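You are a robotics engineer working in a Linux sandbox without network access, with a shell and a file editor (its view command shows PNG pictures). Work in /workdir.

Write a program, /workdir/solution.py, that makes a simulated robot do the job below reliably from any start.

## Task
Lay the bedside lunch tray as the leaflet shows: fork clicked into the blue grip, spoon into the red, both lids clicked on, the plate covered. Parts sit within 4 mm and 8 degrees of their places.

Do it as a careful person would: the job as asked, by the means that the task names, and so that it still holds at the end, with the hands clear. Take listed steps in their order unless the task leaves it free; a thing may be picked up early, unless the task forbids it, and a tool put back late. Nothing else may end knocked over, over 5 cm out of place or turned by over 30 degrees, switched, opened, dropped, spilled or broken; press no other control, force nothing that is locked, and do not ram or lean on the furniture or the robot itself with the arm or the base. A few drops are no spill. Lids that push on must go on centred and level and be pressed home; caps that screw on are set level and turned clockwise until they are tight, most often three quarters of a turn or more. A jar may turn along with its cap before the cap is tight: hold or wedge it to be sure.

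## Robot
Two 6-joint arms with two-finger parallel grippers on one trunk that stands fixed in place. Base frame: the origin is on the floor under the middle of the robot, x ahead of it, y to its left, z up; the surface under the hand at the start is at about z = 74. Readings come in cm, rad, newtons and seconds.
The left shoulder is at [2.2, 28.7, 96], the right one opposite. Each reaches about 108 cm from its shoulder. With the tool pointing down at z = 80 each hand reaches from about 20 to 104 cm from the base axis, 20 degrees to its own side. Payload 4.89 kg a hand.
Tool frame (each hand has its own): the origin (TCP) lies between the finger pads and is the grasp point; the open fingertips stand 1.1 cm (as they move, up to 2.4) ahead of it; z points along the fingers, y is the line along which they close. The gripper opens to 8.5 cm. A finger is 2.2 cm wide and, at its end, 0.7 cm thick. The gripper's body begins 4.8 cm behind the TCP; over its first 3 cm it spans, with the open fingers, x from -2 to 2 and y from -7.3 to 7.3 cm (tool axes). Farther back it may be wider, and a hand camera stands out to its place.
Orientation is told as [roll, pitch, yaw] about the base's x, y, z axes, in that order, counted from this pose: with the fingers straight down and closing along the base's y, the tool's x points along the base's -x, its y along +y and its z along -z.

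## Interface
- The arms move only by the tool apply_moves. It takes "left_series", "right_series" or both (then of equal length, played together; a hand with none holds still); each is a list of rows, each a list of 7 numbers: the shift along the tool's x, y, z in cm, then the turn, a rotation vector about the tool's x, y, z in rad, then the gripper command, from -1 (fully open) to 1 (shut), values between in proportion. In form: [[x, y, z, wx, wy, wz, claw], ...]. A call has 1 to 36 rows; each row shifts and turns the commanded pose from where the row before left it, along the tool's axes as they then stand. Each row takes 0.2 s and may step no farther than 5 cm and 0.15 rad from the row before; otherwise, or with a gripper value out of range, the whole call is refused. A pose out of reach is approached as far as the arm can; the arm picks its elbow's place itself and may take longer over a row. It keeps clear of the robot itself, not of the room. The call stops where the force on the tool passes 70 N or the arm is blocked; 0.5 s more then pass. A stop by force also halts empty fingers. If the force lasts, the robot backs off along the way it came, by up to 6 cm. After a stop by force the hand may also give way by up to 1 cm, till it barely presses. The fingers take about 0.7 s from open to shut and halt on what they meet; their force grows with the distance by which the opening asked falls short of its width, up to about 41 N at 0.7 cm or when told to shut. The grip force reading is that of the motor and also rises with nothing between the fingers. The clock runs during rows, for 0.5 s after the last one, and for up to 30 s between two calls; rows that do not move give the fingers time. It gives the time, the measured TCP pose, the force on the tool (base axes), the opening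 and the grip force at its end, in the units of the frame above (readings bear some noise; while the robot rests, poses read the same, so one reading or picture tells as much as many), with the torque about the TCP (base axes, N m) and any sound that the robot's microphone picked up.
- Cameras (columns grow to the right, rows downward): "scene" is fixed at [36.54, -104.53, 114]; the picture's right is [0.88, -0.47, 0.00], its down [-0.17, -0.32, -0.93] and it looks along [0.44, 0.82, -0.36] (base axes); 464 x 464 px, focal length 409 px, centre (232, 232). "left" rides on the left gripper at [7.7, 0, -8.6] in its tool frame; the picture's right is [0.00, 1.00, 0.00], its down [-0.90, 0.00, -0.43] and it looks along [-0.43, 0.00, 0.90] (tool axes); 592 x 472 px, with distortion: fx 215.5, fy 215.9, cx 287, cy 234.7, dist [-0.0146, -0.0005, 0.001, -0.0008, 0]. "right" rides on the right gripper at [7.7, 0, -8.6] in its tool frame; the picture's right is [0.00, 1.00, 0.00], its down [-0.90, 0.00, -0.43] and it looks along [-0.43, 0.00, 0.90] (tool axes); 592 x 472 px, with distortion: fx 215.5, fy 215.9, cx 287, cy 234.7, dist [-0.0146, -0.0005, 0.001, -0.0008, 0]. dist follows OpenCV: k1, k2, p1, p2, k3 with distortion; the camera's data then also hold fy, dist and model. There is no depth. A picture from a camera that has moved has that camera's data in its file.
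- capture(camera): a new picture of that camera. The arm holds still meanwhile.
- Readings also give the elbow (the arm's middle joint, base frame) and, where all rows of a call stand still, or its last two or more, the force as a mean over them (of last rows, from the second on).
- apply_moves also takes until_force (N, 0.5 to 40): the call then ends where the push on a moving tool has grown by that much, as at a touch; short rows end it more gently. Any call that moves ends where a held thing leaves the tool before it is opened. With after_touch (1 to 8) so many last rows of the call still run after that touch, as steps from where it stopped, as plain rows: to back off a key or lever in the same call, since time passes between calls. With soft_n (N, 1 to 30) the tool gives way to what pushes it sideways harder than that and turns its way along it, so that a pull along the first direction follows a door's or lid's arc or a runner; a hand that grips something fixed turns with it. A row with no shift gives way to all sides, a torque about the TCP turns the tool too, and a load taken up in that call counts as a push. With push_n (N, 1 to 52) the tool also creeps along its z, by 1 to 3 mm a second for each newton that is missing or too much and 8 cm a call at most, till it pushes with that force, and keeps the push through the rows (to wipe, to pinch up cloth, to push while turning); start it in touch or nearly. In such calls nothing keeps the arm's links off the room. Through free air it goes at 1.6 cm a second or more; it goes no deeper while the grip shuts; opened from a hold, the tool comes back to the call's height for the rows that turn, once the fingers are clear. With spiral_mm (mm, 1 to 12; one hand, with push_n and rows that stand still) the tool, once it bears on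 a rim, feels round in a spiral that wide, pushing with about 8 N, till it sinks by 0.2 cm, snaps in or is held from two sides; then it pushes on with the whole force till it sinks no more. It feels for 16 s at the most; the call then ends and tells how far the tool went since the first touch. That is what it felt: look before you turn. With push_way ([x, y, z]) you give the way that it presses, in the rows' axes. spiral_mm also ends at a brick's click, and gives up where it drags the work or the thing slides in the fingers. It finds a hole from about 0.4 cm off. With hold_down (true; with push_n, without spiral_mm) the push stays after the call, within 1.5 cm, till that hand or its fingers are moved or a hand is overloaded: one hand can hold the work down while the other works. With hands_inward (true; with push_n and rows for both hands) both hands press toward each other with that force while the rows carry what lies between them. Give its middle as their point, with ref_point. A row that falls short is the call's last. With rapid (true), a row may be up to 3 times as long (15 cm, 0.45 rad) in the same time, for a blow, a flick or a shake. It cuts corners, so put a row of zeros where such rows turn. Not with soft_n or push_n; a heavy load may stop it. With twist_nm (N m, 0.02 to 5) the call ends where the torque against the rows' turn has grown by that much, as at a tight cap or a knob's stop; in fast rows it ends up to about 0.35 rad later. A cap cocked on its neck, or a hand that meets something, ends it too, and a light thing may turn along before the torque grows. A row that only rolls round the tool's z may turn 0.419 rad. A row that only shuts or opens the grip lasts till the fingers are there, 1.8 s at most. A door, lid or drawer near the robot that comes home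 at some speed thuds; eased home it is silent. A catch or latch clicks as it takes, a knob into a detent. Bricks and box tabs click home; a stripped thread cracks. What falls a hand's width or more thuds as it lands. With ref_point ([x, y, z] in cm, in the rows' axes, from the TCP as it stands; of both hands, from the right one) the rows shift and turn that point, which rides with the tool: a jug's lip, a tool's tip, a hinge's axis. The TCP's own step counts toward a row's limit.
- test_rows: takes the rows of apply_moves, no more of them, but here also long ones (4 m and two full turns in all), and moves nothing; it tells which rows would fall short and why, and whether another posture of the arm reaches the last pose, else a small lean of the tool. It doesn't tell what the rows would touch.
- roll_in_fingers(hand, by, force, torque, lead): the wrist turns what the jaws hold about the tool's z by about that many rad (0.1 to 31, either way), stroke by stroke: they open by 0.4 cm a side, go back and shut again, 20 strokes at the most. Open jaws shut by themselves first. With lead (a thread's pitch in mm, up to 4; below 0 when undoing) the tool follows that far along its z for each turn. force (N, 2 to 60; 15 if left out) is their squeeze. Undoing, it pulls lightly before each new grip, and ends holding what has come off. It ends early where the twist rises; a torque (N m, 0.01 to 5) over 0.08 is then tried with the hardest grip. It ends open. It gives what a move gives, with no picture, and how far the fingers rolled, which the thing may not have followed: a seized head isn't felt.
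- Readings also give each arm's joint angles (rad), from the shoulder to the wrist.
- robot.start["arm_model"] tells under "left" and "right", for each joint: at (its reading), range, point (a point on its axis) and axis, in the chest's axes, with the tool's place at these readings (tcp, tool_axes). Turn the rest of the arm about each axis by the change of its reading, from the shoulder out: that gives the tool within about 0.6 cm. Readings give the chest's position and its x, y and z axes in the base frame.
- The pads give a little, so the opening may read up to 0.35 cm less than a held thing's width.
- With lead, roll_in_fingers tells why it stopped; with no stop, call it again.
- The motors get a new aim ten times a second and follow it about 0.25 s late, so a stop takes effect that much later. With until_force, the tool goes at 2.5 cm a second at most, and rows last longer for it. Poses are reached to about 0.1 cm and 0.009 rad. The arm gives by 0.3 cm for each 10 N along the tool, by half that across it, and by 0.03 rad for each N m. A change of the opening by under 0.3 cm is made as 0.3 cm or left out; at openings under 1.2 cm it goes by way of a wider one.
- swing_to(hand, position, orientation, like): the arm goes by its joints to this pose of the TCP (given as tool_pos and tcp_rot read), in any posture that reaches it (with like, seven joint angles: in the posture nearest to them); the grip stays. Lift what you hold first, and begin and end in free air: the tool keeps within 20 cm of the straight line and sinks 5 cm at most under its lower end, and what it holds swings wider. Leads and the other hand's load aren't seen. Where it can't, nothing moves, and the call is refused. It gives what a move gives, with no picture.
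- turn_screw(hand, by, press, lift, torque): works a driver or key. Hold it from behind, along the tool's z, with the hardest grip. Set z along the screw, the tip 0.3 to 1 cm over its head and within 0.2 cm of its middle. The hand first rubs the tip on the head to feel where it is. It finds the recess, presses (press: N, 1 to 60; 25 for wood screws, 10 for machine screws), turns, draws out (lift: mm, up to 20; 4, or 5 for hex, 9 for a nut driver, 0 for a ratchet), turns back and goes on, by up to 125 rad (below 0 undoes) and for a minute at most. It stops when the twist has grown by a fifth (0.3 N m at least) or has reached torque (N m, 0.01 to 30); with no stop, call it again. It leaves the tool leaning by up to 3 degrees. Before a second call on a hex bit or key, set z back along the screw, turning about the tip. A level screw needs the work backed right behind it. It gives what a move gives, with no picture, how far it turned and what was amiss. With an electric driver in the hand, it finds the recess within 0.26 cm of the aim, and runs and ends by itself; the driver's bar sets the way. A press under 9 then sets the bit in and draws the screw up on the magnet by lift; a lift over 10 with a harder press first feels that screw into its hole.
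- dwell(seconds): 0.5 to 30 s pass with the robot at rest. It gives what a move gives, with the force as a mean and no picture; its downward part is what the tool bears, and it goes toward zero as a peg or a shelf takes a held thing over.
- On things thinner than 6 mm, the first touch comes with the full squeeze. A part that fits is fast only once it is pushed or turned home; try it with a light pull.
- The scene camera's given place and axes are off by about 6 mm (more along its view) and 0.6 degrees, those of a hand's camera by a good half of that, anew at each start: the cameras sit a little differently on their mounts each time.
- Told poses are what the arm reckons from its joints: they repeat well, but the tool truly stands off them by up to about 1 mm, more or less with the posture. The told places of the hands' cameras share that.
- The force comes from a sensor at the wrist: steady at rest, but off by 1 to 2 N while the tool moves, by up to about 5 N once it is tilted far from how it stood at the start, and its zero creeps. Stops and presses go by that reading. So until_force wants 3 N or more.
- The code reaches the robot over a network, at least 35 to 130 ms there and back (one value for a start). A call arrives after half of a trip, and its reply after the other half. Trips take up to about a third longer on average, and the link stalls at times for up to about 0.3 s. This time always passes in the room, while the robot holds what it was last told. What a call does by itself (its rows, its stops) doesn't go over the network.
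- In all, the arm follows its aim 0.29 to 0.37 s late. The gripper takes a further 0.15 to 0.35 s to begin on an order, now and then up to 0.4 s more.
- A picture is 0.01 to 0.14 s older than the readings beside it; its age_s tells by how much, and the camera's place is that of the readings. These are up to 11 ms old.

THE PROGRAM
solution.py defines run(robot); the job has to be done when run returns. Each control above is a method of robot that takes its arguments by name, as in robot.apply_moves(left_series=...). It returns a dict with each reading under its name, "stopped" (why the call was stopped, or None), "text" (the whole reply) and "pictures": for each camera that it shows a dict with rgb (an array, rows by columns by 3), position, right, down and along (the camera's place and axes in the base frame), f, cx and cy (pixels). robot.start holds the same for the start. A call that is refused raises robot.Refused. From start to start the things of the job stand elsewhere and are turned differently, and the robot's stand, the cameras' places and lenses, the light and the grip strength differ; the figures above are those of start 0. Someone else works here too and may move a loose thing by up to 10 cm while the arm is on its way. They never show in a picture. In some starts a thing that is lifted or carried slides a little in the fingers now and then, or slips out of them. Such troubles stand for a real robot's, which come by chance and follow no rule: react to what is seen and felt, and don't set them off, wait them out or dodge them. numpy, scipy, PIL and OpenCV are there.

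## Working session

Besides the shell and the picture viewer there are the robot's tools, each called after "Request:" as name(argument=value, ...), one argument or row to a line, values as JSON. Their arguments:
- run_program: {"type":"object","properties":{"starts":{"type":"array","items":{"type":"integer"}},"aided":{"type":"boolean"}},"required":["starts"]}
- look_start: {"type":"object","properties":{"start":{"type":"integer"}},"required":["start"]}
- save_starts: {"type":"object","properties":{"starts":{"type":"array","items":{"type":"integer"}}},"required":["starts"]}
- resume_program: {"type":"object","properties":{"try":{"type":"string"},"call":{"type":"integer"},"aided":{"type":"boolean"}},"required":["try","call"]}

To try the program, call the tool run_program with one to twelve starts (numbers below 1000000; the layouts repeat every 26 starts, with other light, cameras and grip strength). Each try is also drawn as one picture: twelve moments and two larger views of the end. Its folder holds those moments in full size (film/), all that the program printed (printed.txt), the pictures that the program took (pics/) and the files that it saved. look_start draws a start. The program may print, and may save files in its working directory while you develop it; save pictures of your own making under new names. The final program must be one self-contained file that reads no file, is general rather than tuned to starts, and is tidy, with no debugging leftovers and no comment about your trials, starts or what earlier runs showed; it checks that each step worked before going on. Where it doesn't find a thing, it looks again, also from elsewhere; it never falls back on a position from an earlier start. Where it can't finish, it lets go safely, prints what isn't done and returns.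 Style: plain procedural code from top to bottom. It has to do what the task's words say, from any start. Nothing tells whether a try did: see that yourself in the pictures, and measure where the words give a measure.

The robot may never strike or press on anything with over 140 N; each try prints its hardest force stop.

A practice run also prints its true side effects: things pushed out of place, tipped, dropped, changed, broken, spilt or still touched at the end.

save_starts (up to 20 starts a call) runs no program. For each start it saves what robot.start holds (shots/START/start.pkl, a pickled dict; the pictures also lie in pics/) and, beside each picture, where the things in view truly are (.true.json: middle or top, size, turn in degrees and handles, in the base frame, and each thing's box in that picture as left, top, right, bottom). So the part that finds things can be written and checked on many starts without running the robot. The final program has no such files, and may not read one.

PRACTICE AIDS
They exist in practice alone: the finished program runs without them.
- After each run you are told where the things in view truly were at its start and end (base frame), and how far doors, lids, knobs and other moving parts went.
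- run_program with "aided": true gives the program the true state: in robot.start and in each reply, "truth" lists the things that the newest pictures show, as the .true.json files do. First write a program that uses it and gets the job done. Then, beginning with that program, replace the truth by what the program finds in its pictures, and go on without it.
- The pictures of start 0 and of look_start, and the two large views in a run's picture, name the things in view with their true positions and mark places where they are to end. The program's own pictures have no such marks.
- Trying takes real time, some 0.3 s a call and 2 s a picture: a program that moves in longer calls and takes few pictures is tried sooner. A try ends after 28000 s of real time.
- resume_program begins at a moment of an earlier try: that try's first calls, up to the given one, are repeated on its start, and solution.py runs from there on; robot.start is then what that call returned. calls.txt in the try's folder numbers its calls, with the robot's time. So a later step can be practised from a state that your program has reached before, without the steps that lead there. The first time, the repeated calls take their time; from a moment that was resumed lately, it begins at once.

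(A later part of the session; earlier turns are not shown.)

```bash
cd /workdir; wc -l src/*.py; cat src/a_model.py src/b_plan.py
```

```text
  209 src/a_model.py
  215 src/b_plan.py
  108 src/c_move.py
  346 src/d_see.py
  543 src/e_task.py
 1421 total
"""Lay the bedside lunch tray in the order of its leaflet.

Lengths are in cm and poses are 4 x 4 matrices in the base frame. A part's own
frame has z up and its origin under its middle; the tray's x points to the
diner's right and its y away from the diner. A step that goes wrong raises
RuntimeError, and is then tried again from what the cameras show.
"""
import cv2
import numpy as np
from scipy.ndimage import gaussian_filter1d, maximum_filter1d
from scipy.spatial.transform import Rotation

TABLE = 74.0
SIDE = {"left": 1, "right": -1}
OTHER = {"left": "right", "right": "left"}
inv = np.linalg.inv
norm = np.linalg.norm

STATE = {}  # the robot, its newest reading, the jaw commands and camera mounts
WORLD = {}  # name -> pose of every thing that has been found
HELD = {}  # hand -> (name, pose of that part in the tool frame)
LAID = []  # the parts that lie in their places on the tray


# ------------------------------------------------------------------- poses

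def pose(x=0.0, y=0.0, z=0.0, yaw=0.0, pitch=0.0, roll=0.0):
    """Make a pose from a position and angles in degrees."""
    result = np.eye(4)
    result[:3, :3] = Rotation.from_euler("xyz", [roll, pitch, yaw], degrees=True).as_matrix()
    result[:3, 3] = x, y, z
    return result


def twist(vector):
    """Make a pose from a shift and a rotation vector, or many poses from many."""
    vector = np.array(vector, float)
    result = np.tile(np.eye(4), vector.shape[:-1] + (1, 1))
    result[..., :3, :3] = Rotation.from_rotvec(vector[..., 3:]).as_matrix()
    result[..., :3, 3] = vector[..., :3]
    return result


def untwist(frame):
    return np.r_[frame[:3, 3], Rotation.from_matrix(frame[:3, :3]).as_rotvec()]


def place(frames, points):
    """Carry points from one frame, or from each of many, into the base frame."""
    return points @ np.swapaxes(frames[..., :3, :3], -1, -2) + frames[..., None, :3, 3]


def heading(frame):
    return np.degrees(np.arctan2(frame[1, 0], frame[0, 0]))


def distance(first, second):
    return norm(first[:3, 3] - second[:3, 3])


def apart(first, second):
    """How far two poses of a small thing differ, in cm, their turn included."""
    return distance(first, second) + 3 * norm(untwist(inv(first) @ second)[3:])


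def angle(first, second):
    """Degrees between two unit vectors."""
    return np.degrees(np.arccos(np.clip(first @ second, -1, 1)))


DOWN = pose(pitch=180)


# ------------------------------------------------------------------ shapes

def ring(radius, z, x=0.0, y=0.0):
    turn = np.linspace(0, 2 * np.pi, 49)
    return np.c_[x + radius * np.cos(turn), y + radius * np.sin(turn), np.full(49, z)]


def turned(*profile, x=0.0, y=0.0):
    """Points on a round solid, given as (radius, height) pairs."""
    return np.concatenate([ring(radius, z, x, y) for radius, z in profile])


def block(xs, ys, zs, end=None):
    """Points that fill a box; it tapers if another rectangle ends it."""
    def spread(span):
        return np.linspace(*span, int(abs(span[1] - span[0])) + 2)
    a, b, c = (grid.ravel() for grid in np.meshgrid(spread(xs), spread(ys), spread(zs)))
    if end is not None:
        share = (c - zs[0]) / (zs[1] - zs[0])
        a = a + share * (end[0][0] + (a - xs[0]) * np.diff(end[0]) / np.diff(xs) - a)
        b = b + share * (end[1][0] + (b - ys[0]) * np.diff(end[1]) / np.diff(ys) - b)
    return np.c_[a, b, c]


FLOOR = 0.7
RINGS = {"plate": (-10.5, -4.0, 6.33), "bowl": (14.6, -8.0, 3.34), "holder": (12.5, 7.8, 3.24),
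         "pot": (1.2, 9.8, 2.58), "cup": (-6.2, 9.8, 1.98)}
CRADLES = {"blue grip": 1.8, "red grip": 6.6}
LEAN = pose(roll=-30)
GRIP = [turned((1.3, 0), (1.4, 0.15), (1.4, 9.8), (1.27, 10))]
MOUNDS = (3.2, 1.16), (-2.6, 2.19), (-0.59, -3.35)
HANDLE = block((-0.52, 0.52), (-6.6, 1.6), (0, 0.25))

# Every thing is a list of convex pieces. Cutlery has its origin where it is held.
SOLIDS = {
    "tray": [block((-20, 20), (-14, 14), (0, FLOOR)), block((-18, -11), (9.3, 10.7), (0, 1.9))]
    + [block((-20, 20), (14 * s, 13.6 * s), (0, 1.75)) for s in (1, -1)]
    + [block((20 * s, 19.6 * s), (-14, 14), (0, 1.75)) for s in (1, -1)]
    + [block((x - 1, x + 1), (-13.5, -13.05), (0, 2.85)) for x in CRADLES.values()]
    + [block((x + 1.45 * s, x + 1.8 * s), (y - 0.3, y + 0.3), (0, 2.9))
       for x in CRADLES.values() for s in (1, -1) for y in (-4, -12)]
    + [np.r_[ring(radius - 0.1, 1.25, x, y)[k:k + 4], ring(radius + 0.1, 1.25, x, y)[k:k + 4]]
       for x, y, radius in RINGS.values() for k in range(0, 48, 3)],
    "leaflet": [place(LEAN, block((-21, 21), (0, 0.5), (z, z + 2))) for z in range(0, 30, 2)],
    "rest": [block((-4.2, 4.2), (-5.35, 4.3), (0, 0.6)), block((-4.2, 4.2), (-5.2, -4.3), (0, 1.4))],
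    "stand": [block((-3.8, 3.8), (-2, 2), (0, 0.8)), block((-3.4, 3.4), (-0.7, 0.7), (0.8, 2))],
    "blue grip": GRIP,
    "red grip": GRIP,
    "fork": [HANDLE, np.r_[block((-0.52, 0.52), (1.5, 1.6), (0, 0.25)),
                           block((-1.27, 1.27), (2.9, 4.0), (0, 0.25))],
             block((-1.22, 1.22), (4.0, 7.2), (0.2, 0.5))],
    "spoon": [HANDLE, turned((1.65, 0.3), (0.8, -0.2)) * [1, 1.58, 1] + [0, 4.0, 0]],
    "pot": [turned((2.33, 0), (2.6, 4.42))],
    "cup": [turned((1.67, 0), (2.0, 3.02))],
    "card": [block((-3, 3), (-0.2, 0.2), (0, 5))],
    "plate": [turned((6.0, 0), (8.25, 0.9), (8.28, 3.17))]
    + [turned((2.4, 0.7), (2.33, 1.3), (1.85, 2.1), (0.9, 2.75), x=x, y=y) for x, y in MOUNDS],
    "cover": [turned((8.86, 0), (8.86, 0.9), (8.08, 2.0), (1.2, 3.0)), turned((1.2, 3.0), (1.42, 5.4))],
    "bowl": [turned((3.0, 0), (4.2, 2.0), (4.2, 4.7))],
    "bowl lid": [turned((4.56, 0), (4.56, 0.72), (4.28, 1.1)), turned((1.08, 1.1), (1.24, 2.95))],
    "holder": [turned((2.9, 0), (2.9, 5.0))]
    + [block((3.0 * s, 6.1 * s), (-0.4, 0.4), (1.5, 4.8)) for s in (1, -1)],
    "beaker": [turned((2.45, 0), (2.45, 9.2))],
    "spout lid": [turned((2.82, 0), (2.82, 0.95), (2.6, 1.32)), turned((1.0, 1.3), (0.52, 3.35), y=-2.0) * [1, 0.76, 1]],
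}

# How each part is taken; the jaws close along y after a turn by one of the spins.
# width: between the pads; squeeze: opening asked; gap: opening on the way in;
# out, height: where the pads meet the part; depth: how far the tips reach past that;
# floor: lowest height for a fingertip; lean: most tilt of the tool against the part;
# period: turn that leaves the part looking the same.
ALL_ROUND = range(0, 360, 10)
GRASP_KEYS = "width", "squeeze", "gap", "out", "height", "depth", "floor", "lean", "period", "spins"
GRASPS = {name: dict(zip(GRASP_KEYS, row)) for name, row in {
    "blue grip": (2.8, 0.0, 3.9, 0.0, 5.2, 0.8, 0.0, 110, 10, ALL_ROUND),
    "red grip": (2.8, 0.0, 3.9, 0.0, 5.2, 0.8, 0.0, 110, 10, ALL_ROUND),
    "fork": (1.0, 0.0, 3.0, 0.0, 0.1, 0.55, -0.6, 10, 360, (90,)),
    "spoon": (1.0, 0.0, 3.0, 0.0, 0.1, 0.55, -0.6, 10, 360, (90,)),
    "pot": (5.05, 4.7, 7.0, 0.0, 4.0, 2.0, 1.6, 60, 10, ALL_ROUND),
    "cup": (3.85, 3.5, 5.8, 0.0, 2.7, 1.5, 1.0, 60, 10, ALL_ROUND),
    "card": (6.0, 5.65, 7.6, 0.0, 3.5, 1.3, 1.7, 60, 360, (90, 270)),
    "plate": (0.5, 0.0, 2.4, 8.1, 2.6, 1.4, 1.2, 20, 360, ALL_ROUND),
    "cover": (2.9, 0.0, 5.2, 0.0, 5.1, 1.6, 3.4, 40, 10, ALL_ROUND),
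    "bowl": (0.45, 0.0, 2.4, 4.0, 4.3, 1.3, 3.0, 40, 10, ALL_ROUND),
    "bowl lid": (2.5, 0.0, 4.8, 0.0, 2.7, 1.3, 1.35, 50, 10, ALL_ROUND),
    "holder": (5.8, 0.0, 7.6, 0.0, 3.6, 1.4, 1.6, 50, 180, (0, 180)),
    "beaker": (4.9, 0.0, 6.8, 0.0, 7.6, 1.5, 5.4, 60, 10, ALL_ROUND),
    "spout lid": (5.6, 0.0, 7.4, 0.0, 1.0, 0.75, 0.25, 20, 360, ALL_ROUND),
}.items()}
# Long parts can also be taken this far from the usual point.
ALONG = {"blue grip": [(0, 0, -3), (0, 0, 3)], "red grip": [(0, 0, -3), (0, 0, 3)],
         "fork": [(0, -2.5, 0), (0, -5, 0)], "spoon": [(0, -2.5, 0), (0, -5, 0)], "beaker": [(0, 0, -2)]}

# The leaflet's steps in order: part -> (what it goes on, its pose there, how deep it sinks in).
STEPS = {
    "blue grip": ("tray", pose(CRADLES["blue grip"], -12.75, 2.6, roll=-90), 1.5),
    "red grip": ("tray", pose(CRADLES["red grip"], -12.75, 2.6, roll=-90), 1.5),
    "fork": ("blue grip", pose(0, 0.12, 11.6, roll=90), 5.0),
    "spoon": ("red grip", pose(0, 0.12, 11.6, roll=90), 5.0),
    "pot": ("tray", pose(*RINGS["pot"][:2], FLOOR), 0.5),
    "cup": ("tray", pose(*RINGS["cup"][:2], FLOOR), 0.5),
    "card": ("tray", pose(-14.5, 10.0, FLOOR), 1.2),
    "plate": ("tray", pose(*RINGS["plate"][:2], FLOOR), 0.5),
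    "cover": ("plate", pose(z=2.4), 0.8),
    "bowl": ("tray", pose(*RINGS["bowl"][:2], FLOOR), 0.5),
    "bowl lid": ("bowl", pose(z=4.2), 0.5),
    "holder": ("tray", pose(*RINGS["holder"][:2], FLOOR), 0.5),
    "beaker": ("holder", pose(z=0.4), 4.6),
    "spout lid": ("beaker", pose(z=8.4), 0.8),
}
CUTLERY = ("fork", "spoon")
FLAT = CUTLERY + ("card",)
# Lids that click on: the height of the face that is pressed, and how far the click lowers them.
LIDS = {"bowl lid": (1.1, 0.2), "spout lid": (1.3, 0.2)}


def middle(name, frame=np.eye(4)):
    """The middle of a thing's main piece."""
    return place(frame, (SOLIDS[name][0].min(0) + SOLIDS[name][0].max(0))[None] / 2)[0]


def tip_ahead(width):
    """How far the fingertips stand ahead of the TCP at this opening."""
    return np.sqrt(5.7 ** 2 - (width / 2 - 0.6) ** 2) - 3.3


def hand_pieces(width):
    """The gripper in its tool frame: two fingers, two linkages, body, cable block, camera."""
    half, tip = width / 2, tip_ahead(width)
    finger = np.r_[block((-1.1, 1.1), (half, half + 0.7), (tip, tip - 4.15)),
                   block((-0.7, 0.7), (half + 0.7, half + 1.15), (tip - 1.2, tip - 4.15))]
    linkage = block((-1.4, 1.4), (half + 0.2, half + 3.0), (tip - 4.15, -8.5), ((-2, 2), (1.0, 7.2)))
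    body = np.r_[block((-2, 2), (-2.4, 2.4), (-4.8, -8.5)), turned((3.9, -8.8), (3.9, -13))[::3]]
    return [finger, finger * [1, -1, 1], linkage, linkage * [1, -1, 1], body,
            block((-5.6, -3), (-2.2, 2.2), (-7.5, -12.6)), block((6.3, 8.4), (-2.2, 2.2), (-7.8, -11.6), ((4.0, 10.2), (-2.2, 2.2)))]


# ---------------------------------------------------------------- planning

CELL, CORNER, CELLS = 0.2, np.array([20.0, -90.0]), np.array([620, 900])
MARGINS = np.array([0.0, 0.05, 0.2, 0.6, 1.0, 1.6, 2.4])
BALL = np.array([p for p in np.ndindex(3, 3, 3) if p != (1, 1, 1)]) - 1.0
BALL /= norm(BALL, axis=1, keepdims=True)


def tool(hand):
    """The measured pose of a hand's TCP."""
    reading = STATE["reading"]
    return pose(*reading[hand + "_tool_pos"], *np.degrees(reading[hand + "_tcp_rot"])[::-1]) @ DOWN


def opening(hand):
    return STATE["reading"][hand + "_grip_width"]


def arm(hand, tools):
    """Solve the arm for many tool poses: points along its links, spare reach and wrist roll."""
    side, base = SIDE[hand], STATE["shoulder"][hand]
    ahead = tools[:, :3, 2]
    wrist = tools[:, :3, 3] - 24.22 * ahead
    x, y = (wrist - base)[:, :2].T
    azimuth = np.arctan2(y, x) + side * np.arcsin(np.minimum(13.4 / np.hypot(x, y), 1))
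    out = np.c_[np.cos(azimuth), np.sin(azimuth), 0 * azimuth]
    across = np.cross([0, 0, 1], out)
    axis = np.cross(ahead, across)
    bend = norm(axis, axis=1)
    axis /= bend[:, None] + 1e-9
    knuckle = wrist - 10 * axis
    far, high = ((knuckle - base) * out).sum(1), knuckle[:, 2] - base[2]
    span = np.hypot(far, high)
    rise = np.arctan2(high, far) + np.arccos(np.clip((42.5 ** 2 + span ** 2 - 39.2 ** 2) / (85 * span), -1, 1))
    elbow = base + 42.5 * (np.cos(rise)[:, None] * out + np.sin(rise)[:, None] * [0, 0, 1])
    links = [wrist + k * ahead for k in (-3, 4, 9)] + [knuckle + k * axis for k in (-3, 5)]
    links += [knuckle + side * k * across for k in (6, 13)]
    links += [knuckle + side * 12.7 * across + k * (elbow - knuckle - side * 12.7 * across)
              for k in (0.15, 0.3, 0.45, 0.6, 0.8, 1.0)]
    roll = np.degrees(np.arctan2((axis * tools[:, :3, 1]).sum(1), -(axis * tools[:, :3, 0]).sum(1)))
    spare = np.min([81.7 - span, 12 * (bend - 0.35), 0.5 * (far - 21), 0.15 * (172 - np.abs(roll))], 0)
    return np.stack(links, 1), spare, roll


def arm_pieces(hand, frame):
    """A whole arm as convex pieces, with room for the robot's own collision check."""
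    links = arm(hand, frame[None])[0][0]
    pieces = [place(frame, piece) for piece in hand_pieces(opening(hand))]
    return ([(piece[:, None] + 1.5 * BALL).reshape(-1, 3) for piece in pieces]
            + [centre + 8.0 * BALL for centre in links])


def relief(hand, skip=(), extra=()):
    """Height maps of all that stands in this hand's way, widened by each of the margins."""
    pieces = [place(frame, piece) for name, frame in WORLD.items() if name not in skip
              for piece in SOLIDS[name]]
    pieces += arm_pieces(OTHER[hand], tool(OTHER[hand])) + list(extra)
    heights = np.full(CELLS, TABLE, np.float32)
    for piece in sorted(pieces, key=lambda points: points[:, 2].max()):
        cells = np.round((piece[:, 1::-1] - CORNER[::-1]) / CELL).astype(np.int32)
        cv2.fillConvexPoly(heights, cv2.convexHull(cells), float(piece[:, 2].max()))
    sizes = 2 * np.round(MARGINS[1:] / CELL).astype(int) + 1
    return np.stack([cv2.dilate(heights, cv2.getStructuringElement(cv2.MORPH_ELLIPSE, (size, size)))
                     for size in sizes])


def headroom(maps, points):
    """Least height of each set of points over each of the maps."""
    cells = np.clip(np.round((points[..., :2] - CORNER) / CELL).astype(int), 0, CELLS - 1)
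    return (points[..., 2] - maps[:, cells[..., 0], cells[..., 1]]).min(-1)


def arm_points(links):
    return (links[:, :, None] + 5.0 * BALL[BALL[:, 2] <= 0]).reshape(len(links), -1, 3)


def strain(hand, tools, width, maps):
    """Cost of standing at each tool pose; infinite if out of reach or touching anything."""
    links, spare, _ = arm(hand, tools)
    cost = np.full(len(tools), np.inf)
    ok = (spare > 0.6) & (tools[:, 2, 2] < -0.4)
    if ok.any():
        pieces = hand_pieces(width)
        fingers, body, limb = (
            MARGINS[(headroom(maps, points) > least).sum(0)] for points, least in (
                (place(tools[ok], np.concatenate(pieces[:2])), 0.05),
                (place(tools[ok], np.concatenate(pieces[2:])), 0.35), (arm_points(links[ok]), 1.5)))
        cost[ok] = np.where((fingers > 0) & (body > 0.5) & (limb > 1.5),
                            0.8 / (fingers + 0.1) + 1.5 / (body + 0.05) + 1.5 / spare[ok], np.inf)
    return cost


def backed_off(tools, share=1.0):
    """The pose from which the hand looks at its target and starts its approach."""
    return pose(z=4.0 * share) @ tools @ pose(z=-3.5 * share)


def approach_strain(hand, tools, width, maps):
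    cost = strain(hand, tools, width, maps)
    for share in (0.4, 1.0):
        ok = np.isfinite(cost)
        cost[ok] += 0.2 * strain(hand, backed_off(tools[ok], share), width, maps)
    return cost


def blend(start, end, shares, winding=0):
    """Poses between two poses. The turn about the vertical is taken apart, so loads stay level."""
    x, y, z, w = Rotation.from_matrix(end[:3, :3] @ start[:3, :3].T).as_quat()
    turn = (np.degrees(2 * np.arctan2(z, w)) + 180) % 360 - 180 + 360 * winding
    tip = Rotation.from_matrix((pose(yaw=-turn) @ end)[:3, :3] @ start[:3, :3].T).as_rotvec()
    frames = np.tile(np.eye(4), (len(shares), 1, 1))
    turns = Rotation.from_rotvec(np.outer(shares, [0, 0, np.radians(turn)]))
    frames[:, :3, :3] = (turns * Rotation.from_rotvec(np.outer(shares, tip))).as_matrix() @ start[:3, :3]
    frames[:, :3, 3] = start[:3, 3] + np.outer(shares, end[:3, 3] - start[:3, 3])
    return frames


def detours(hand, start, end, shares):
    """Sideways offsets from the straight line, for each share of the way; the straight line comes first."""
    across = np.cross((end - start)[:3, 3], [0, 0, 1]) + 1e-6
    home = (STATE["shoulder"][hand] - (start + end)[:3, 3] / 2) * [1, 1, 0]
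    bows = [size * home / norm(home) for size in (0, 6, 14, 24)]
    bows += [size * across / norm(across) * [1, 1, 0] for size in (4, -4, 9, -9, 15, -15, 22, -22)]
    return [np.outer(np.sin(np.pi * shape), bow) for shape in (shares, shares ** 2, 1 - (1 - shares) ** 2)
            for bow in bows]


def route(hand, start, end, width, maps, load=()):
    """Poses that lead from start to end clear of everything; None if there is no way.

    An empty hand goes high. A load is kept over the table, and goes round things rather than over them.
    """
    cloud = np.concatenate(hand_pieces(width) + list(load))
    shares = np.linspace(0, 1, 51)
    ends = np.array([start, end])
    least_spare = min(0.2, arm(hand, ends)[1].min() - 0.1)
    best_path, best_cost = None, np.inf
    for winding in (0, 1, -1):
        straight = blend(start, end, shares, winding)
        swing = np.arccos(np.clip((straight[1:, :3, :3] * straight[:-1, :3, :3]).sum((1, 2)) / 2 - 0.5, -1, 1))
        for detour in detours(hand, start, end, shares):
            frames = straight.copy()
            frames[:, :3, 3] += detour
            links, _, roll = arm(hand, frames)
            if np.abs(np.diff(roll)).max() > 90:
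                continue
            steps = np.r_[0, norm(np.diff(frames[:, :2, 3], axis=0), axis=1) + 5 * swing]
            gone = np.cumsum(steps)
            points = np.concatenate([place(frames, cloud), arm_points(links)], 1)
            needed = maximum_filter1d(frames[:, 2, 3] + 2.2 - headroom(maps[-2:-1], points)[0], 3)
            needed[[0, -1]] = np.maximum(needed[[0, -1]], ends[:, 2, 3])
            if not load:
                cruise = np.minimum(TABLE + 16, np.minimum(start[2, 3] + gone, end[2, 3] + gone[-1] - gone))
                needed = np.max([needed, cruise, frames[:, 2, 3]], 0)
            frames[:, 2, 3] = (needed - 0.8 * np.abs(gone - gone[:, None])).max(1)
            path = np.concatenate([start[None], frames, end[None]])
            cost = gone[-1] + np.abs(np.diff(path[:, 2, 3])).sum()
            if load:
                fall = place(frames, np.concatenate(load))[..., 2].min(1) - TABLE
                inside = np.r_[ends[:, :2, 3], WORLD["tray"][:2, 3] + [(-8, -45), (25, 45)]]
                astray = norm(frames[:, :2, 3] - np.clip(frames[:, :2, 3], inside.min(0), inside.max(0)), axis=1)
                cost += steps @ ((fall / 3) ** 2 + 4 * astray)
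            if cost < best_cost and arm(hand, frames)[1].min() > least_spare:
                best_path, best_cost = path, cost
                if not load and needed.max() < max(TABLE + 24, ends[:, 2, 3].max() + 1):
                    return best_path
    return best_path


def grasp_poses(spec, lean, out, along):
    """Tool poses, in the part's frame, that put the pads on the part; one for each spin."""
    slant = np.radians(min(abs(lean), 80))
    depth = min(spec["depth"], (spec["height"] - spec["floor"] - 1.1 * np.sin(slant)) / np.cos(slant))
    grasp = pose(0, out, spec["height"], pitch=lean) @ DOWN @ pose(z=depth - tip_ahead(spec["width"]))
    return [pose(*along, yaw=spin) @ grasp for spin in spec["spins"]]


def plan(name, start, goal):
    """Choose a hand and a grasp that suit both ends of a transfer.

    Gives (hand, grasp in the part's frame, how much shallower than usual it is, the goal
    turned to suit the grasp), or None.
    """
    spec = GRASPS[name]
    spins = np.array(spec["spins"])
    turns = spins - spins[:, None]
    options = [(lean, out, along) for lean in range(-spec["lean"], spec["lean"] + 1, 10)
               for out in {spec["out"], -spec["out"]} for along in [(0, 0, 0)] + ALONG.get(name, [])]
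    grasps = np.array([grasp_poses(spec, *option) for option in options]).reshape(-1, 4, 4)
    offside = np.repeat([norm(along) for _, _, along in options], len(spins))
    pads = np.repeat([np.add(along, (0, 0, spec["height"])) for _, _, along in options], len(spins), 0)
    fingers = np.concatenate(hand_pieces(spec["gap"])[:2] + hand_pieces(spec["width"])[:2])
    choices = []
    for hand in SIDE:
        maps = relief(hand, skip=[name])
        takes, puts = start @ grasps, goal @ grasps
        shy = np.maximum(0.08 - headroom(maps[:1], place(takes, fingers))[0], 0) / np.maximum(-takes[:, 2, 2], 0.1)
        takes[:, :3, 3] -= shy[:, None] * takes[:, :3, 2]
        bite = place(start, pads)[:, 2] - place(takes, fingers)[..., 2].min(1)
        here = approach_strain(hand, takes, spec["gap"], maps) + 4 * (1 + takes[:, 2, 2]) + 2 * np.maximum(takes[:, 2, 0], 0)
        here += np.where((shy == 0) | (bite > (-0.2 if name in FLAT else 0.2)), 4 * shy + offside, np.inf)
        there = approach_strain(hand, puts, spec["width"] + 0.8, maps) + 4 * (1 + puts[:, 2, 2]) + 4 * np.abs(puts[:, 2, 1])
        jaw_axes = [tools[:, :3, 1].reshape(-1, len(spins), 3) for tools in (takes, puts)]
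        swing = np.arccos(np.clip(jaw_axes[0] @ jaw_axes[1].transpose(0, 2, 1), -1, 1))
        costs = here.reshape(-1, len(spins), 1) + there.reshape(-1, 1, len(spins)) + 0.15 * swing
        costs = np.where(turns % spec["period"] == 0, costs, np.inf).reshape(-1, len(spins))
        for k in np.argsort(costs.min(1))[:8]:
            turn = pose(yaw=turns[k % len(spins), costs[k].argmin()])
            choices.append((costs[k].min(), hand, inv(start) @ takes[k], shy[k], goal @ turn, maps))
    for cost, hand, grasp, shy, end, maps in sorted(choices, key=lambda choice: choice[0]):
        load = [place(inv(grasp), piece) for piece in SOLIDS[name]]
        if cost < np.inf and route(hand, start @ grasp, end @ grasp, spec["width"], maps, load) is not None:
            return hand, grasp, shy, end
    return None
```

```bash
cd /workdir; cat src/c_move.py src/d_see.py
```

```text
# ------------------------------------------------------------------ motion

def send(hand, rows, **options):
    """Play rows of (shift, turn) on one hand, keep the reading and see that nothing was lost."""
    series = [[float(value) for value in row] + [STATE["claw"][hand]] for row in rows]
    try:
        reading = STATE["reading"] = STATE["robot"].apply_moves(**{hand + "_series": series}, **options)
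    except STATE["robot"].Refused as refusal:
        raise RuntimeError("a move was refused: %s" % refusal)
    STATE["clicks"] += "snap" in str(reading.get("heard"))
    for holder, (name, in_tool) in list(HELD.items()):
        WORLD[name] = tool(holder) @ in_tool
        if opening(holder) < 0.4 * GRASPS[name]["width"] or reading[holder + "_grip_force"] < 2:
            del HELD[holder]
            raise RuntimeError("the %s fell from the fingers" % name)
    return reading["stopped"]


def follow(hand, path, step=3.5, **options):
    """Move through the poses of a path, in rows of at most step cm; give the reason of a stop."""
    legs = np.array([untwist(inv(a) @ b) for a, b in zip(path, path[1:])])
    marks = np.r_[0, np.cumsum(np.maximum(norm(legs[:, :3], axis=1) / step,
                                          norm(legs[:, 3:], axis=1) / 0.12) + 1e-6)]
    frames = []
    for mark in np.linspace(0, marks[-1], int(marks[-1]) + 2):
        leg = min(np.searchsorted(marks, mark, "right"), len(legs)) - 1
        frames.append(path[leg] @ twist(legs[leg] * (mark - marks[leg]) / (marks[leg + 1] - marks[leg])))
    rows = [untwist(inv(a) @ b) for a, b in zip(frames, frames[1:])]
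    if not options:
        rows.append(np.zeros(6))
    for first in range(0, len(rows), 36):
        stopped = send(hand, rows[first:first + 36], **options)
        if stopped:
            return stopped
    return None


def move(hand, end, step=2.0, **options):
    """Go straight to a pose. Leaving a thing that was only pressed may read as its loss; that is no stop."""
    stopped = follow(hand, [tool(hand), end], step, **options)
    if stopped and "left the tool" in stopped:
        stopped = follow(hand, [tool(hand), end], step, **options)
    return stopped


def settle(hand, end):
    """Move to a pose through free air and work off what the arm falls short of it."""
    for _ in range(3):
        error = untwist(inv(tool(hand)) @ end)
        if norm(error[:3]) < 0.06 and norm(error[3:]) < 0.008:
            return
        if move(hand, end):
            raise RuntimeError("the %s hand was stopped" % hand)
    if distance(tool(hand), end) > 0.5:
        raise RuntimeError("the %s hand does not get to its place" % hand)


def travel(hand, end):
    """Go to a pose past whatever stands between."""
    name, in_tool = HELD.get(hand, (None, None))
    load = [place(in_tool, piece) for piece in SOLIDS.get(name, ())]
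    for _ in range(2):
        path = route(hand, tool(hand), end, opening(hand), relief(hand, skip=[name]), load)
        if path is None:
            raise RuntimeError("no free way for the %s hand" % hand)
        stopped = follow(hand, path, 2.0 if name else 4.0)
        if not stopped and distance(tool(hand), end) < 3:
            return
        if "left the tool" not in str(stopped):
            break
    raise RuntimeError("the %s hand was stopped on its way" % hand)


def jaws(hand, width):
    """Ask for an opening and wait till the fingers stand."""
    claw = float(np.clip(1 - width / 4.25, -1, 1))
    if claw != STATE["claw"][hand]:
        STATE["claw"][hand] = claw
        send(hand, np.zeros((2, 6)))


def park(hand):
    """Take a hand to its own side, high and out of the other's way."""
    end = pose(46, 50 * SIDE[hand], 103) @ DOWN
    if distance(tool(hand), end) > 2:
        travel(hand, end)


def begin(robot):
    for table in (STATE, WORLD, HELD, LAID):
        table.clear()
    start = robot.start
    STATE.update(robot=robot, reading=start, clicks=0, claw={}, shoulder={}, mount={})
    for hand in SIDE:
        STATE["claw"][hand] = -1.0
        STATE["mount"][hand] = np.eye(4)
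        STATE["shoulder"][hand] = np.add(start["chest position"], start["arm_model"][hand]["point"][0])


CAMERA = np.array([[0, -0.9027, -0.4303, 7.685], [1, 0, 0, 0], [0, -0.4303, 0.9027, -8.566], [0, 0, 0, 1]])


def viewpoint(target, away, yaw, lean):
    """Tool pose whose camera has the target in the free part of its picture, that far away."""
    sight = CAMERA[:3, 3] + away * np.array([-0.14, 0, 0.99])
    return pose(*target, yaw, lean) @ DOWN @ pose(*-sight)


# ------------------------------------------------------------------ vision

def chain(*corners):
    return np.array(corners, float)


def mirrored(z, *half):
    """A closed flat outline from its right half."""
    points = np.array([(x, y, z) for x, y in half], float)
    return np.r_[points, points[::-1] * [-1, 1, 1], points[:1]]


def around(radius, z, x=0.0, y=0.0):
    return ring(radius, z, x, y)[:48:8]


# Edges that show from any side above, besides a thing's silhouette.
LINES = {
    "tray": [chain((20 * s, -11.5, 1.75), (20 * s, 11.5, 1.75)) for s in (1, -1)]
    + [chain((a, y, 1.75), (b, y, 1.75)) for a, b, y in ((-17.5, 17.5, 14), (-17.5, -3, -14), (12, 17.5, -14))],
    "leaflet": [place(LEAN, line) for line in (
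        chain((-21, 0, 29.7), (-21, 0, 0), (21, 0, 0), (21, 0, 29.7), (-21, 0, 29.7)),
        chain((7, 0, 2), (16.7, 0, 2), (16.7, 0, 8.7), (7, 0, 8.7), (7, 0, 2)))],
    "rest": [chain((4.2, 2.5, 0.6), (4.2, -5.2, 0.6)), chain((-4.2, 2.5, 0.6), (-4.2, -5.2, 0.6)),
             chain((-4.2, -5.3, 1.4), (4.2, -5.3, 1.4))]
    + [chain((x, -6.1, 1.6), (x, 1.7, 1.6)) for x in (-3.02, -1.98, 1.98, 3.02)],
    "blue grip": [ring(1.27, 10), ring(0.62, 10)],
    "red grip": [ring(1.27, 10), ring(0.62, 10)],
    "fork": [mirrored(0.2, (0.3, -6.6), (0.52, -6.0), (0.52, 1.5), (1.27, 2.9), (1.27, 4.0))]
    + [chain((x + s, 4.2, 0.3), (x + s, 7.2, 0.6)) for x in (-1.08, -0.36, 0.36, 1.08) for s in (-0.12, 0.12)],
    "spoon": [mirrored(0.2, (0.52, 1.3), (0.52, -6.0), (0.3, -6.6))[:-1], ring(1.68, 0.3) * [1, 1.55, 1] + [0, 4.0, 0]],
    "pot": [ring(2.6, 4.42)],
    "cup": [ring(2.0, 3.02), ring(1.68, 3.02)],
    "card": [chain((-3, 0, 1.3), (-3, 0, 5), (3, 0, 5), (3, 0, 1.3))],
    "plate": [ring(8.28, 3.17), ring(7.82, 3.2)] + [ring(2.33, 1.3, x, y) for x, y in MOUNDS],
    "cover": [ring(8.8, 0.7)],
    "bowl": [ring(4.2, 4.7), ring(3.77, 4.7)],
    "bowl lid": [ring(4.55, 0.7)],
    "holder": [ring(2.9, 5.0), ring(2.53, 5.0)]
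    + [chain((3.1 * s, y, 4.5), (5.6 * s, y, 4.5)) for s in (1, -1) for y in (-0.4, 0.4)],
    "beaker": [ring(2.45, 9.17), ring(2.08, 9.17)],
    "spout lid": [ring(2.8, 0.9), ring(0.52, 3.35, y=-2.0) * [1, 0.76, 1], ring(1.0, 1.3, y=-2.0) * [1, 0.76, 1]],
}
# Which of those lines are true edges; the others only stand in for the silhouette in a first search.
RIMS = {"card": slice(0), "cover": slice(0), "bowl lid": slice(0), "plate": slice(2), "spout lid": slice(1, 2)}
RIDGES = [ring(radius, 1.2, x, y) for x, y, radius in RINGS.values()]

# Hue and its leeway in degrees, least and most saturation.
COLOURS = {"red": (-6, 14, 0.55, 1), "maroon": (-10, 20, 0.17, 0.6), "orange": (30, 9, 0.42, 1),
           "yellow": (52, 10, 0.4, 1), "green": (76, 20, 0.22, 1), "blue": (223, 10, 0.42, 1),
           "tan": (32, 7, 0.2, 0.42), "brown": (26, 6, 0.35, 0.65), "pale": (0, 180, 0, 0.27)}
SPINE = chain(*((0, 0, z) for z in (1, 3, 5, 7, 9)))

# Points of each thing that show a known colour.
SPOTS = {
    "tray": {"tan": block((-17, 17), (-11, 11), (FLOOR, FLOOR))[::71]},
    "leaflet": {"pale": place(LEAN, block((-20, 20), (0, 0), (1, 28))[::211]),
                "maroon": place(LEAN, chain((-7.3, 0, 6), (9.3, 0, 4.4), (15.5, 0, 3.5), (-18, 0, 14.4), (-0.4, 0, 14.2)))},
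    "rest": {"brown": chain(*((0, y, 0.6) for y in (-4.7, -2, 1, 3))),
             "pale": chain(*((x, y, 1.6) for x in (-2.5, 2.5) for y in (-4, -1, 3, 4.5)))},
    "blue grip": {"blue": SPINE},
    "red grip": {"red": SPINE},
    "fork": {"pale": chain(*((0, y, 0.2) for y in (-5, -3, -1, 1, 3)))},
    "spoon": {"pale": chain(*((0, y, 0.2) for y in (-5, -3, -1, 1, 3)))},
    "pot": {"orange": around(1.6, 3.2)},
    "cup": {"pale": around(1.2, 2.0)},
    "card": {"yellow": chain(*((x, 0, z) for x in (-2.3, 0, 2.3) for z in (2, 4.5)))},
    "plate": {"red": around(7.2, 2.0), "green": around(1, 2, *MOUNDS[0]), "orange": around(1, 2, *MOUNDS[1])},
    "cover": {"maroon": np.r_[around(7.5, 1.8), around(3.5, 2.5)]},
    "bowl": {"green": around(1.4, 3.3), "pale": around(4.0, 4.7)},
    "bowl lid": {"maroon": around(3.4, 1.0)},
    "holder": {"blue": np.r_[around(2.0, 3.5), [(x, 0, 4.4) for x in (-5.3, -4, 4, 5.3)]]},
    "beaker": {"pale": SPINE},
    "spout lid": {"blue": around(2.0, 1.0)},
}


def photograph(hand):
    """Take a picture with a hand's camera and prepare it for matching."""
    picture = STATE["robot"].capture(camera=hand)["pictures"][hand]
    told = pose(*picture["position"])
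    told[:3, :3] = np.c_[picture["right"], picture["down"], picture["along"]]
    rgb = picture["rgb"].astype(np.float32)
    red, green, blue = cv2.split(rgb)
    tone = cv2.merge([(red + green + blue) / 3, red - blue, 1.2 * green - 0.6 * (red + blue)])
    smooth = cv2.GaussianBlur(tone, (0, 0), 0.8)
    dx, dy = (cv2.Sobel(smooth, -1, a, 1 - a, scale=0.125) / (smooth[..., :1] + 40) for a in (1, 0))
    power = (dx * dx + dy * dy).sum(2)
    noise = float(np.sqrt(np.median(power)))
    grain = np.dstack([(dx * dx - dy * dy).sum(2), 2 * (dx * dy).sum(2)]) / (power + (2 * noise + 0.01) ** 2)[..., None]
    nominal = tool(hand) @ CAMERA
    hands = [place(tool(side), piece) for side in SIDE for piece in hand_pieces(opening(side))[:5 if side == hand else 7]]
    return {"hand": hand, "hands": hands,
            "camera": nominal @ twist(untwist(inv(nominal) @ told) / 2),
            "focal": np.array([picture["f"], picture["fy"]]), "middle": np.array([picture["cx"], picture["cy"]]) - 0.5,
            "lens": picture["dist"], "tone": tone, "grain": grain, "noise": noise,
            "hsv": cv2.cvtColor(cv2.GaussianBlur(rgb, (0, 0), 1) / 255, cv2.COLOR_RGB2HSV)}


def camera_of(view):
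    return view["camera"] @ STATE["mount"][view["hand"]]


def project(view, points, camera=None):
    """Pixels of base-frame points; points behind or far beside the camera fall outside the picture."""
    camera = camera_of(view) if camera is None else camera
    local = (points - camera[:3, 3]) @ camera[:3, :3]
    depth = np.maximum(local[..., 2], 0.05)
    x, y = local[..., 0] / depth, local[..., 1] / depth
    k1, k2, p1, p2, k3 = view["lens"]
    square = np.minimum(x * x + y * y, 5)
    gain = 1 + square * (k1 + square * (k2 + square * k3)) + 2 * np.clip(p1 * y + p2 * x, -0.1, 0.1)
    return np.stack([x * gain + p2 * square, y * gain + p1 * square], -1) * view["focal"] + view["middle"]


def lookup(image, pixels):
    """Values of an image at pixels; its border stands for all that lies outside."""
    columns = np.clip(pixels[..., 0] + 0.5, 0, image.shape[1] - 1).astype(int)
    return image[np.clip(pixels[..., 1] + 0.5, 0, image.shape[0] - 1).astype(int), columns]


def screen(view, name):
    """For each pixel, the height below which a point of this thing may be hidden there."""
    pieces = [(piece, np.inf) for piece in view["hands"]]
    if name not in [part for part, _ in HELD.values()]:
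        pieces += [(piece, piece[:, 2].max() - 0.8) for other, frame in WORLD.items()
                   if other not in (name, "tray", "rest")
                   for piece in (place(frame, piece) for piece in SOLIDS[other])]
    camera = camera_of(view)
    image = np.zeros(view["tone"].shape[:2], np.float32)
    for piece, top in sorted(pieces, key=lambda pair: pair[1]):
        piece = piece[(piece - camera[:3, 3]) @ camera[:3, 2] > 0.5]
        if len(piece):
            hull = cv2.convexHull(np.round(project(view, piece)).astype(np.int32))
            cv2.fillConvexPoly(image, hull, float(min(top, 1e3)))
    image[[0, -1]] = image[:, [0, -1]] = image[380:] = 1e3
    return cv2.dilate(image, np.ones((5, 5)))


def sample(lines, spacing):
    """Evenly spaced points on polylines, and a second point just ahead of each."""
    pairs = []
    for line in lines:
        marks = np.r_[0, np.cumsum(norm(np.diff(line, axis=0), axis=1))]
        count = max(2, int(marks[-1] / spacing))
        at = (np.arange(count) + 0.5) * marks[-1] / count + np.array([[0], [0.01]])
        pairs.append(np.stack([np.interp(at, marks, line[:, axis]) for axis in range(3)], -1))
    return np.concatenate(pairs, 1)


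def spacing_for(name, count):
    return sum(norm(np.diff(line, axis=0), axis=1).sum() for line in LINES[name]) / count


def outline(name, frame, view):
    """The edges of a thing as this view should show them, as polylines in its own frame."""
    if name in ("tray", "leaflet", "rest", "fork", "spoon"):
        return LINES[name]
    lines = LINES[name][RIMS.get(name, slice(None))]
    for piece in SOLIDS[name][:1 if name == "holder" else None]:
        hull = cv2.convexHull(project(view, place(frame, piece)).astype(np.float32), returnPoints=False)[:, 0]
        lines = lines + [piece[np.r_[hull, hull[0]]]]
    return lines


def tint(view, colour):
    """How much each pixel looks like a colour, from 0 to 1."""
    if colour not in view:
        hue, leeway, least, most = COLOURS[colour]
        off = np.abs((view["hsv"][..., 0] - hue + 180) % 360 - 180) - leeway
        saturation = view["hsv"][..., 1]
        view[colour] = np.clip(1 - np.maximum(off / 8, np.maximum(least - saturation, saturation - most) / 0.12), 0, 1)
    return view[colour]


def colour_score(name, views, screens, frames):
    """Share of a thing's spots that show their colour, for each of many poses."""
    shares = []
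    for colour, spots in SPOTS[name].items():
        points = place(frames, spots)
        total, seen = 0.0, 0.0
        for view, hidden in zip(views, screens):
            pixels = project(view, points)
            free = lookup(hidden, pixels) < points[..., 2]
            total, seen = total + (lookup(tint(view, colour), pixels) * free).sum(1), seen + free.sum(1)
        shares.append((total + 0.3) / (seen + 1))
    return np.mean(shares, 0)


def likeness(name, views, screens, frames, slack, rough=False):
    """Score many like poses by the colours and by the grain along the edges, to within slack cm."""
    colour = colour_score(name, views, screens, frames)
    keep = colour > max(0.33, 0.6 * colour.max())
    likely = frames[colour.argmax()]
    total, seen = 0.0, 0.0
    for view, hidden in zip(views, screens):
        lines = LINES[name] if rough else outline(name, likely, view)
        points = place(frames[keep, None], sample(lines + (RIDGES if name == "tray" else []), spacing_for(name, 32)))
        pixels = project(view, points)
        dx, dy = np.moveaxis(pixels[:, 1] - pixels[:, 0], -1, 0)
        blur = np.clip(round(220 * slack / (camera_of(view)[2, 3] - likely[2, 3] + 3)) / 2, 0.5, 5)
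        if view.get("blurred", (0,))[0] != blur:
            view["blurred"] = blur, cv2.GaussianBlur(view["grain"], (0, 0), blur)
        edge = lookup(view["blurred"][1], pixels[:, 0])
        edge = ((dy * dy - dx * dx) * edge[..., 0] - 2 * dx * dy * edge[..., 1]) / (dx * dx + dy * dy + 1e-12)
        free = lookup(hidden, pixels[:, 0]) < points[:, 0, :, 2]
        total, seen = total + (edge * free).sum(1), seen + free.sum(1)
    colour[keep] *= total / (seen + 12)
    return colour * keep


def scan(name, views, screens, frames, radius, step):
    """Shift each of the poses over a grid; give the best separate fits, best first."""
    line = np.arange(-int(radius / step), int(radius / step) + 1) * step
    shifts = twist(np.stack(np.meshgrid(line, line, 0, 0, 0, 0), -1).reshape(-1, 6))
    scores = np.array([likeness(name, views, screens, shifts @ frame, step, frame[2, 2] > 0.9) for frame in frames])
    for frame, score in zip(frames, scores):
        for other in WORLD.keys() - {name, "tray", "rest", "stand"}:
            score[norm((shifts[:, :3, 3] + frame[:3, 3] - WORLD[other][:3, 3]) * [1, 1, 4], axis=1) < 1.5] = 0
    fits = []
    while len(fits) < 5 and scores.max() > 0:
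        which, where = np.unravel_index(scores.argmax(), scores.shape)
        fits.append(shifts[where] @ frames[which])
        scores[:, norm(shifts[:, :2, 3] - shifts[where, :2, 3], axis=1) < 1.5] = 0
    return fits


def hunt(name, views, screens, frame, spread, pivot=None):
    """Try many poses round this one, ever nearer to the best so far."""
    trials = np.random.default_rng(0).normal(size=(100 * np.count_nonzero(spread), 6)) * spread
    trials[0] = 0
    for share in (1, 0.7, 0.5, 0.35, 0.2):
        about = pose(*middle(name, frame)) if pivot is None else pivot
        frames = about @ twist(share * trials) @ inv(about) @ frame
        frame = frames[likeness(name, views, screens, frames, 0.5 * share).argmax()]
    return frame


def match(view, hidden, frame, model, window, ridge):
    """Find the picture's edge (or bright ridge) nearest to each model point, across its line.

    Gives the visible points, the pixels found, the normals there, weights and offsets in pixels.
    """
    points = place(frame, model)
    pixels, ahead = project(view, points)
    free = lookup(hidden, pixels) < points[0, :, 2]
    points, pixels, along = points[0, free], pixels[free], (ahead - pixels)[free]
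    along /= norm(along, axis=1, keepdims=True) + 1e-12
    across = along[:, ::-1] * [1, -1]
    camera = camera_of(view)
    scale = view["focal"][0] / ((points - camera[:3, 3]) @ camera[:3, 2])
    stretch = np.maximum(scale / 10, 1) if ridge else np.ones(len(points))
    steps = np.arange(-24, 25) * 0.5
    offsets = steps * stretch[:, None]
    grid = (pixels[:, None, None] + offsets[..., None, None] * across[:, None, None]
            + np.arange(-2, 3)[:, None] * along[:, None, None]).astype(np.float32)
    if len(points) == 0:
        return model[0, free], pixels, across, scale, scale
    profile = cv2.remap(view["tone"], grid.reshape(len(points), -1, 2), None, cv2.INTER_LINEAR)
    profile = profile.reshape(len(points), len(steps), 5, 3).mean(2)
    if ridge:
        strength = -12 * gaussian_filter1d(np.log(profile[..., 0] + 10), 2.6, order=2, mode="nearest")
    else:
        strength = 2 * norm(gaussian_filter1d(profile, 1.5, 1, order=1, mode="nearest"), axis=2)
        strength /= profile[:, 16:33, :1].mean(1) + 40
    left, middle, right = strength[:, :-2], strength[:, 1:-1], strength[:, 2:]
    peaks = (middle > left) & (middle >= right) & (lookup(hidden, grid[:, 1:-1, 2]) < points[:, 2:])
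    spots = offsets[:, 1:-1] + 0.25 * stretch[:, None] * (left - right) / np.minimum(left - 2 * middle + right, -1e-9)
    weights = peaks * np.maximum(middle, 0) ** 2 / (middle ** 2 + (1.5 * view["noise"] + 0.012) ** 2)
    reach = np.maximum(window * scale, 1.0)[:, None]
    best = np.arange(len(points)), np.argmax(weights * np.abs(middle) ** 0.3 * np.exp(-0.5 * (spots / reach) ** 2), 1)
    weights = weights[best] * (np.abs(spots[best]) < 3 * reach[:, 0])
    found = np.where(weights > 0, spots[best], 0)
    return model[0, free], pixels + found[:, None] * across, across, weights, found


def polish(name, views, screens, frame, spread, pivot=None, mount_spread=(0,) * 6, windows=(0.35, 0.2, 0.1, 0.05)):
    """Fit a pose to the edges; give it with the share of its visible edges that were found.

    spread says how far it may be off (shift, turn) along the pivot's axes; mount_spread
    says the same of the cameras, whose mounts are then fitted too.
    """
    pivot = pose(*middle(name, frame)) if pivot is None else pivot
    spread = np.r_[spread, mount_spread, mount_spread].astype(float)
    free = np.flatnonzero(spread)
    mounts, change = dict(STATE["mount"]), np.zeros(18)

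    def changed(values):
        return (pivot @ twist(values[:6]) @ inv(pivot) @ frame,
                {hand: mounts[hand] @ twist(values[6 + 6 * k:12 + 6 * k]) for k, hand in enumerate(SIDE)})

    def misfit(values):
        trial, trial_mounts = changed(values)
        return np.concatenate([
            ((project(view, place(trial, points), view["camera"] @ trial_mounts[view["hand"]]) - found) * across).sum(1)
            for view, (points, found, across, _, _) in matches])

    for window in windows:
        current, STATE["mount"] = changed(change)
        matches = []
        for view, hidden in zip(views, screens):
            model = sample(outline(name, current, view), spacing_for(name, 90 if name == "tray" else 50))
            matches.append((view, match(view, hidden, current, model, window, False)))
            if name == "tray":
                matches.append((view, match(view, hidden, current, sample(RIDGES, 0.6), window, True)))
        weights = np.concatenate([found[3] for _, found in matches])
        for _ in range(3):
            errors = misfit(change)
            slopes = np.stack([misfit(change + 1e-4 * np.eye(18)[k]) - errors for k in free], 1) / 1e-4
            trust = weights / (1 + (errors / (0.5 + 6 * window)) ** 2)
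            change[free] -= np.linalg.solve((slopes.T * trust) @ slopes + np.diag(spread[free] ** -2),
                                            (slopes.T * trust) @ errors + change[free] / spread[free] ** 2)
    current, STATE["mount"] = changed(change)
    return current, (weights * np.exp(-0.5 * misfit(change) ** 2)).sum() / (len(weights) + 10)


TURNS = {"tray": range(0, 360, 4), "leaflet": range(-110, -69, 4), "fork": range(0, 360, 6), "spoon": range(0, 360, 6),
         "rest": range(0, 360, 10), "card": range(-180, 0, 10), "plate": range(0, 360, 20), "holder": range(0, 180, 10),
         "spout lid": range(0, 360, 15)}


def resting(name, frame):
    """How far the pose of a thing may be off, if it rests at the height and tilt that it is known to have."""
    return 0.5, 0.5, 0, 0, 0, 0.12 if name in TURNS or frame[2, 2] < 0.9 else 0


def fit(name, views, frame, spread, **options):
    """Fit a pose to pictures; give it with a grade from 0 to 1."""
    screens = [screen(view, name) for view in views]
    frame, edges = polish(name, views, screens, frame, spread, **options)
    return frame, edges * colour_score(name, views, screens, frame[None])[0]


def find(name, views, frames, radius, step, spread=None):
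    """Search round the given poses; give the best pose and a grade from 0 to 1."""
    screens = [screen(view, name) for view in views]
    results = [(frames[0], 0.0)]
    for rough in scan(name, views, screens, frames, radius, step):
        freedom = spread or resting(name, rough)
        results.append(fit(name, views, hunt(name, views, screens, rough, freedom), freedom))
    return best(results)


def best(results):
    return max(results, key=lambda result: result[1])
```

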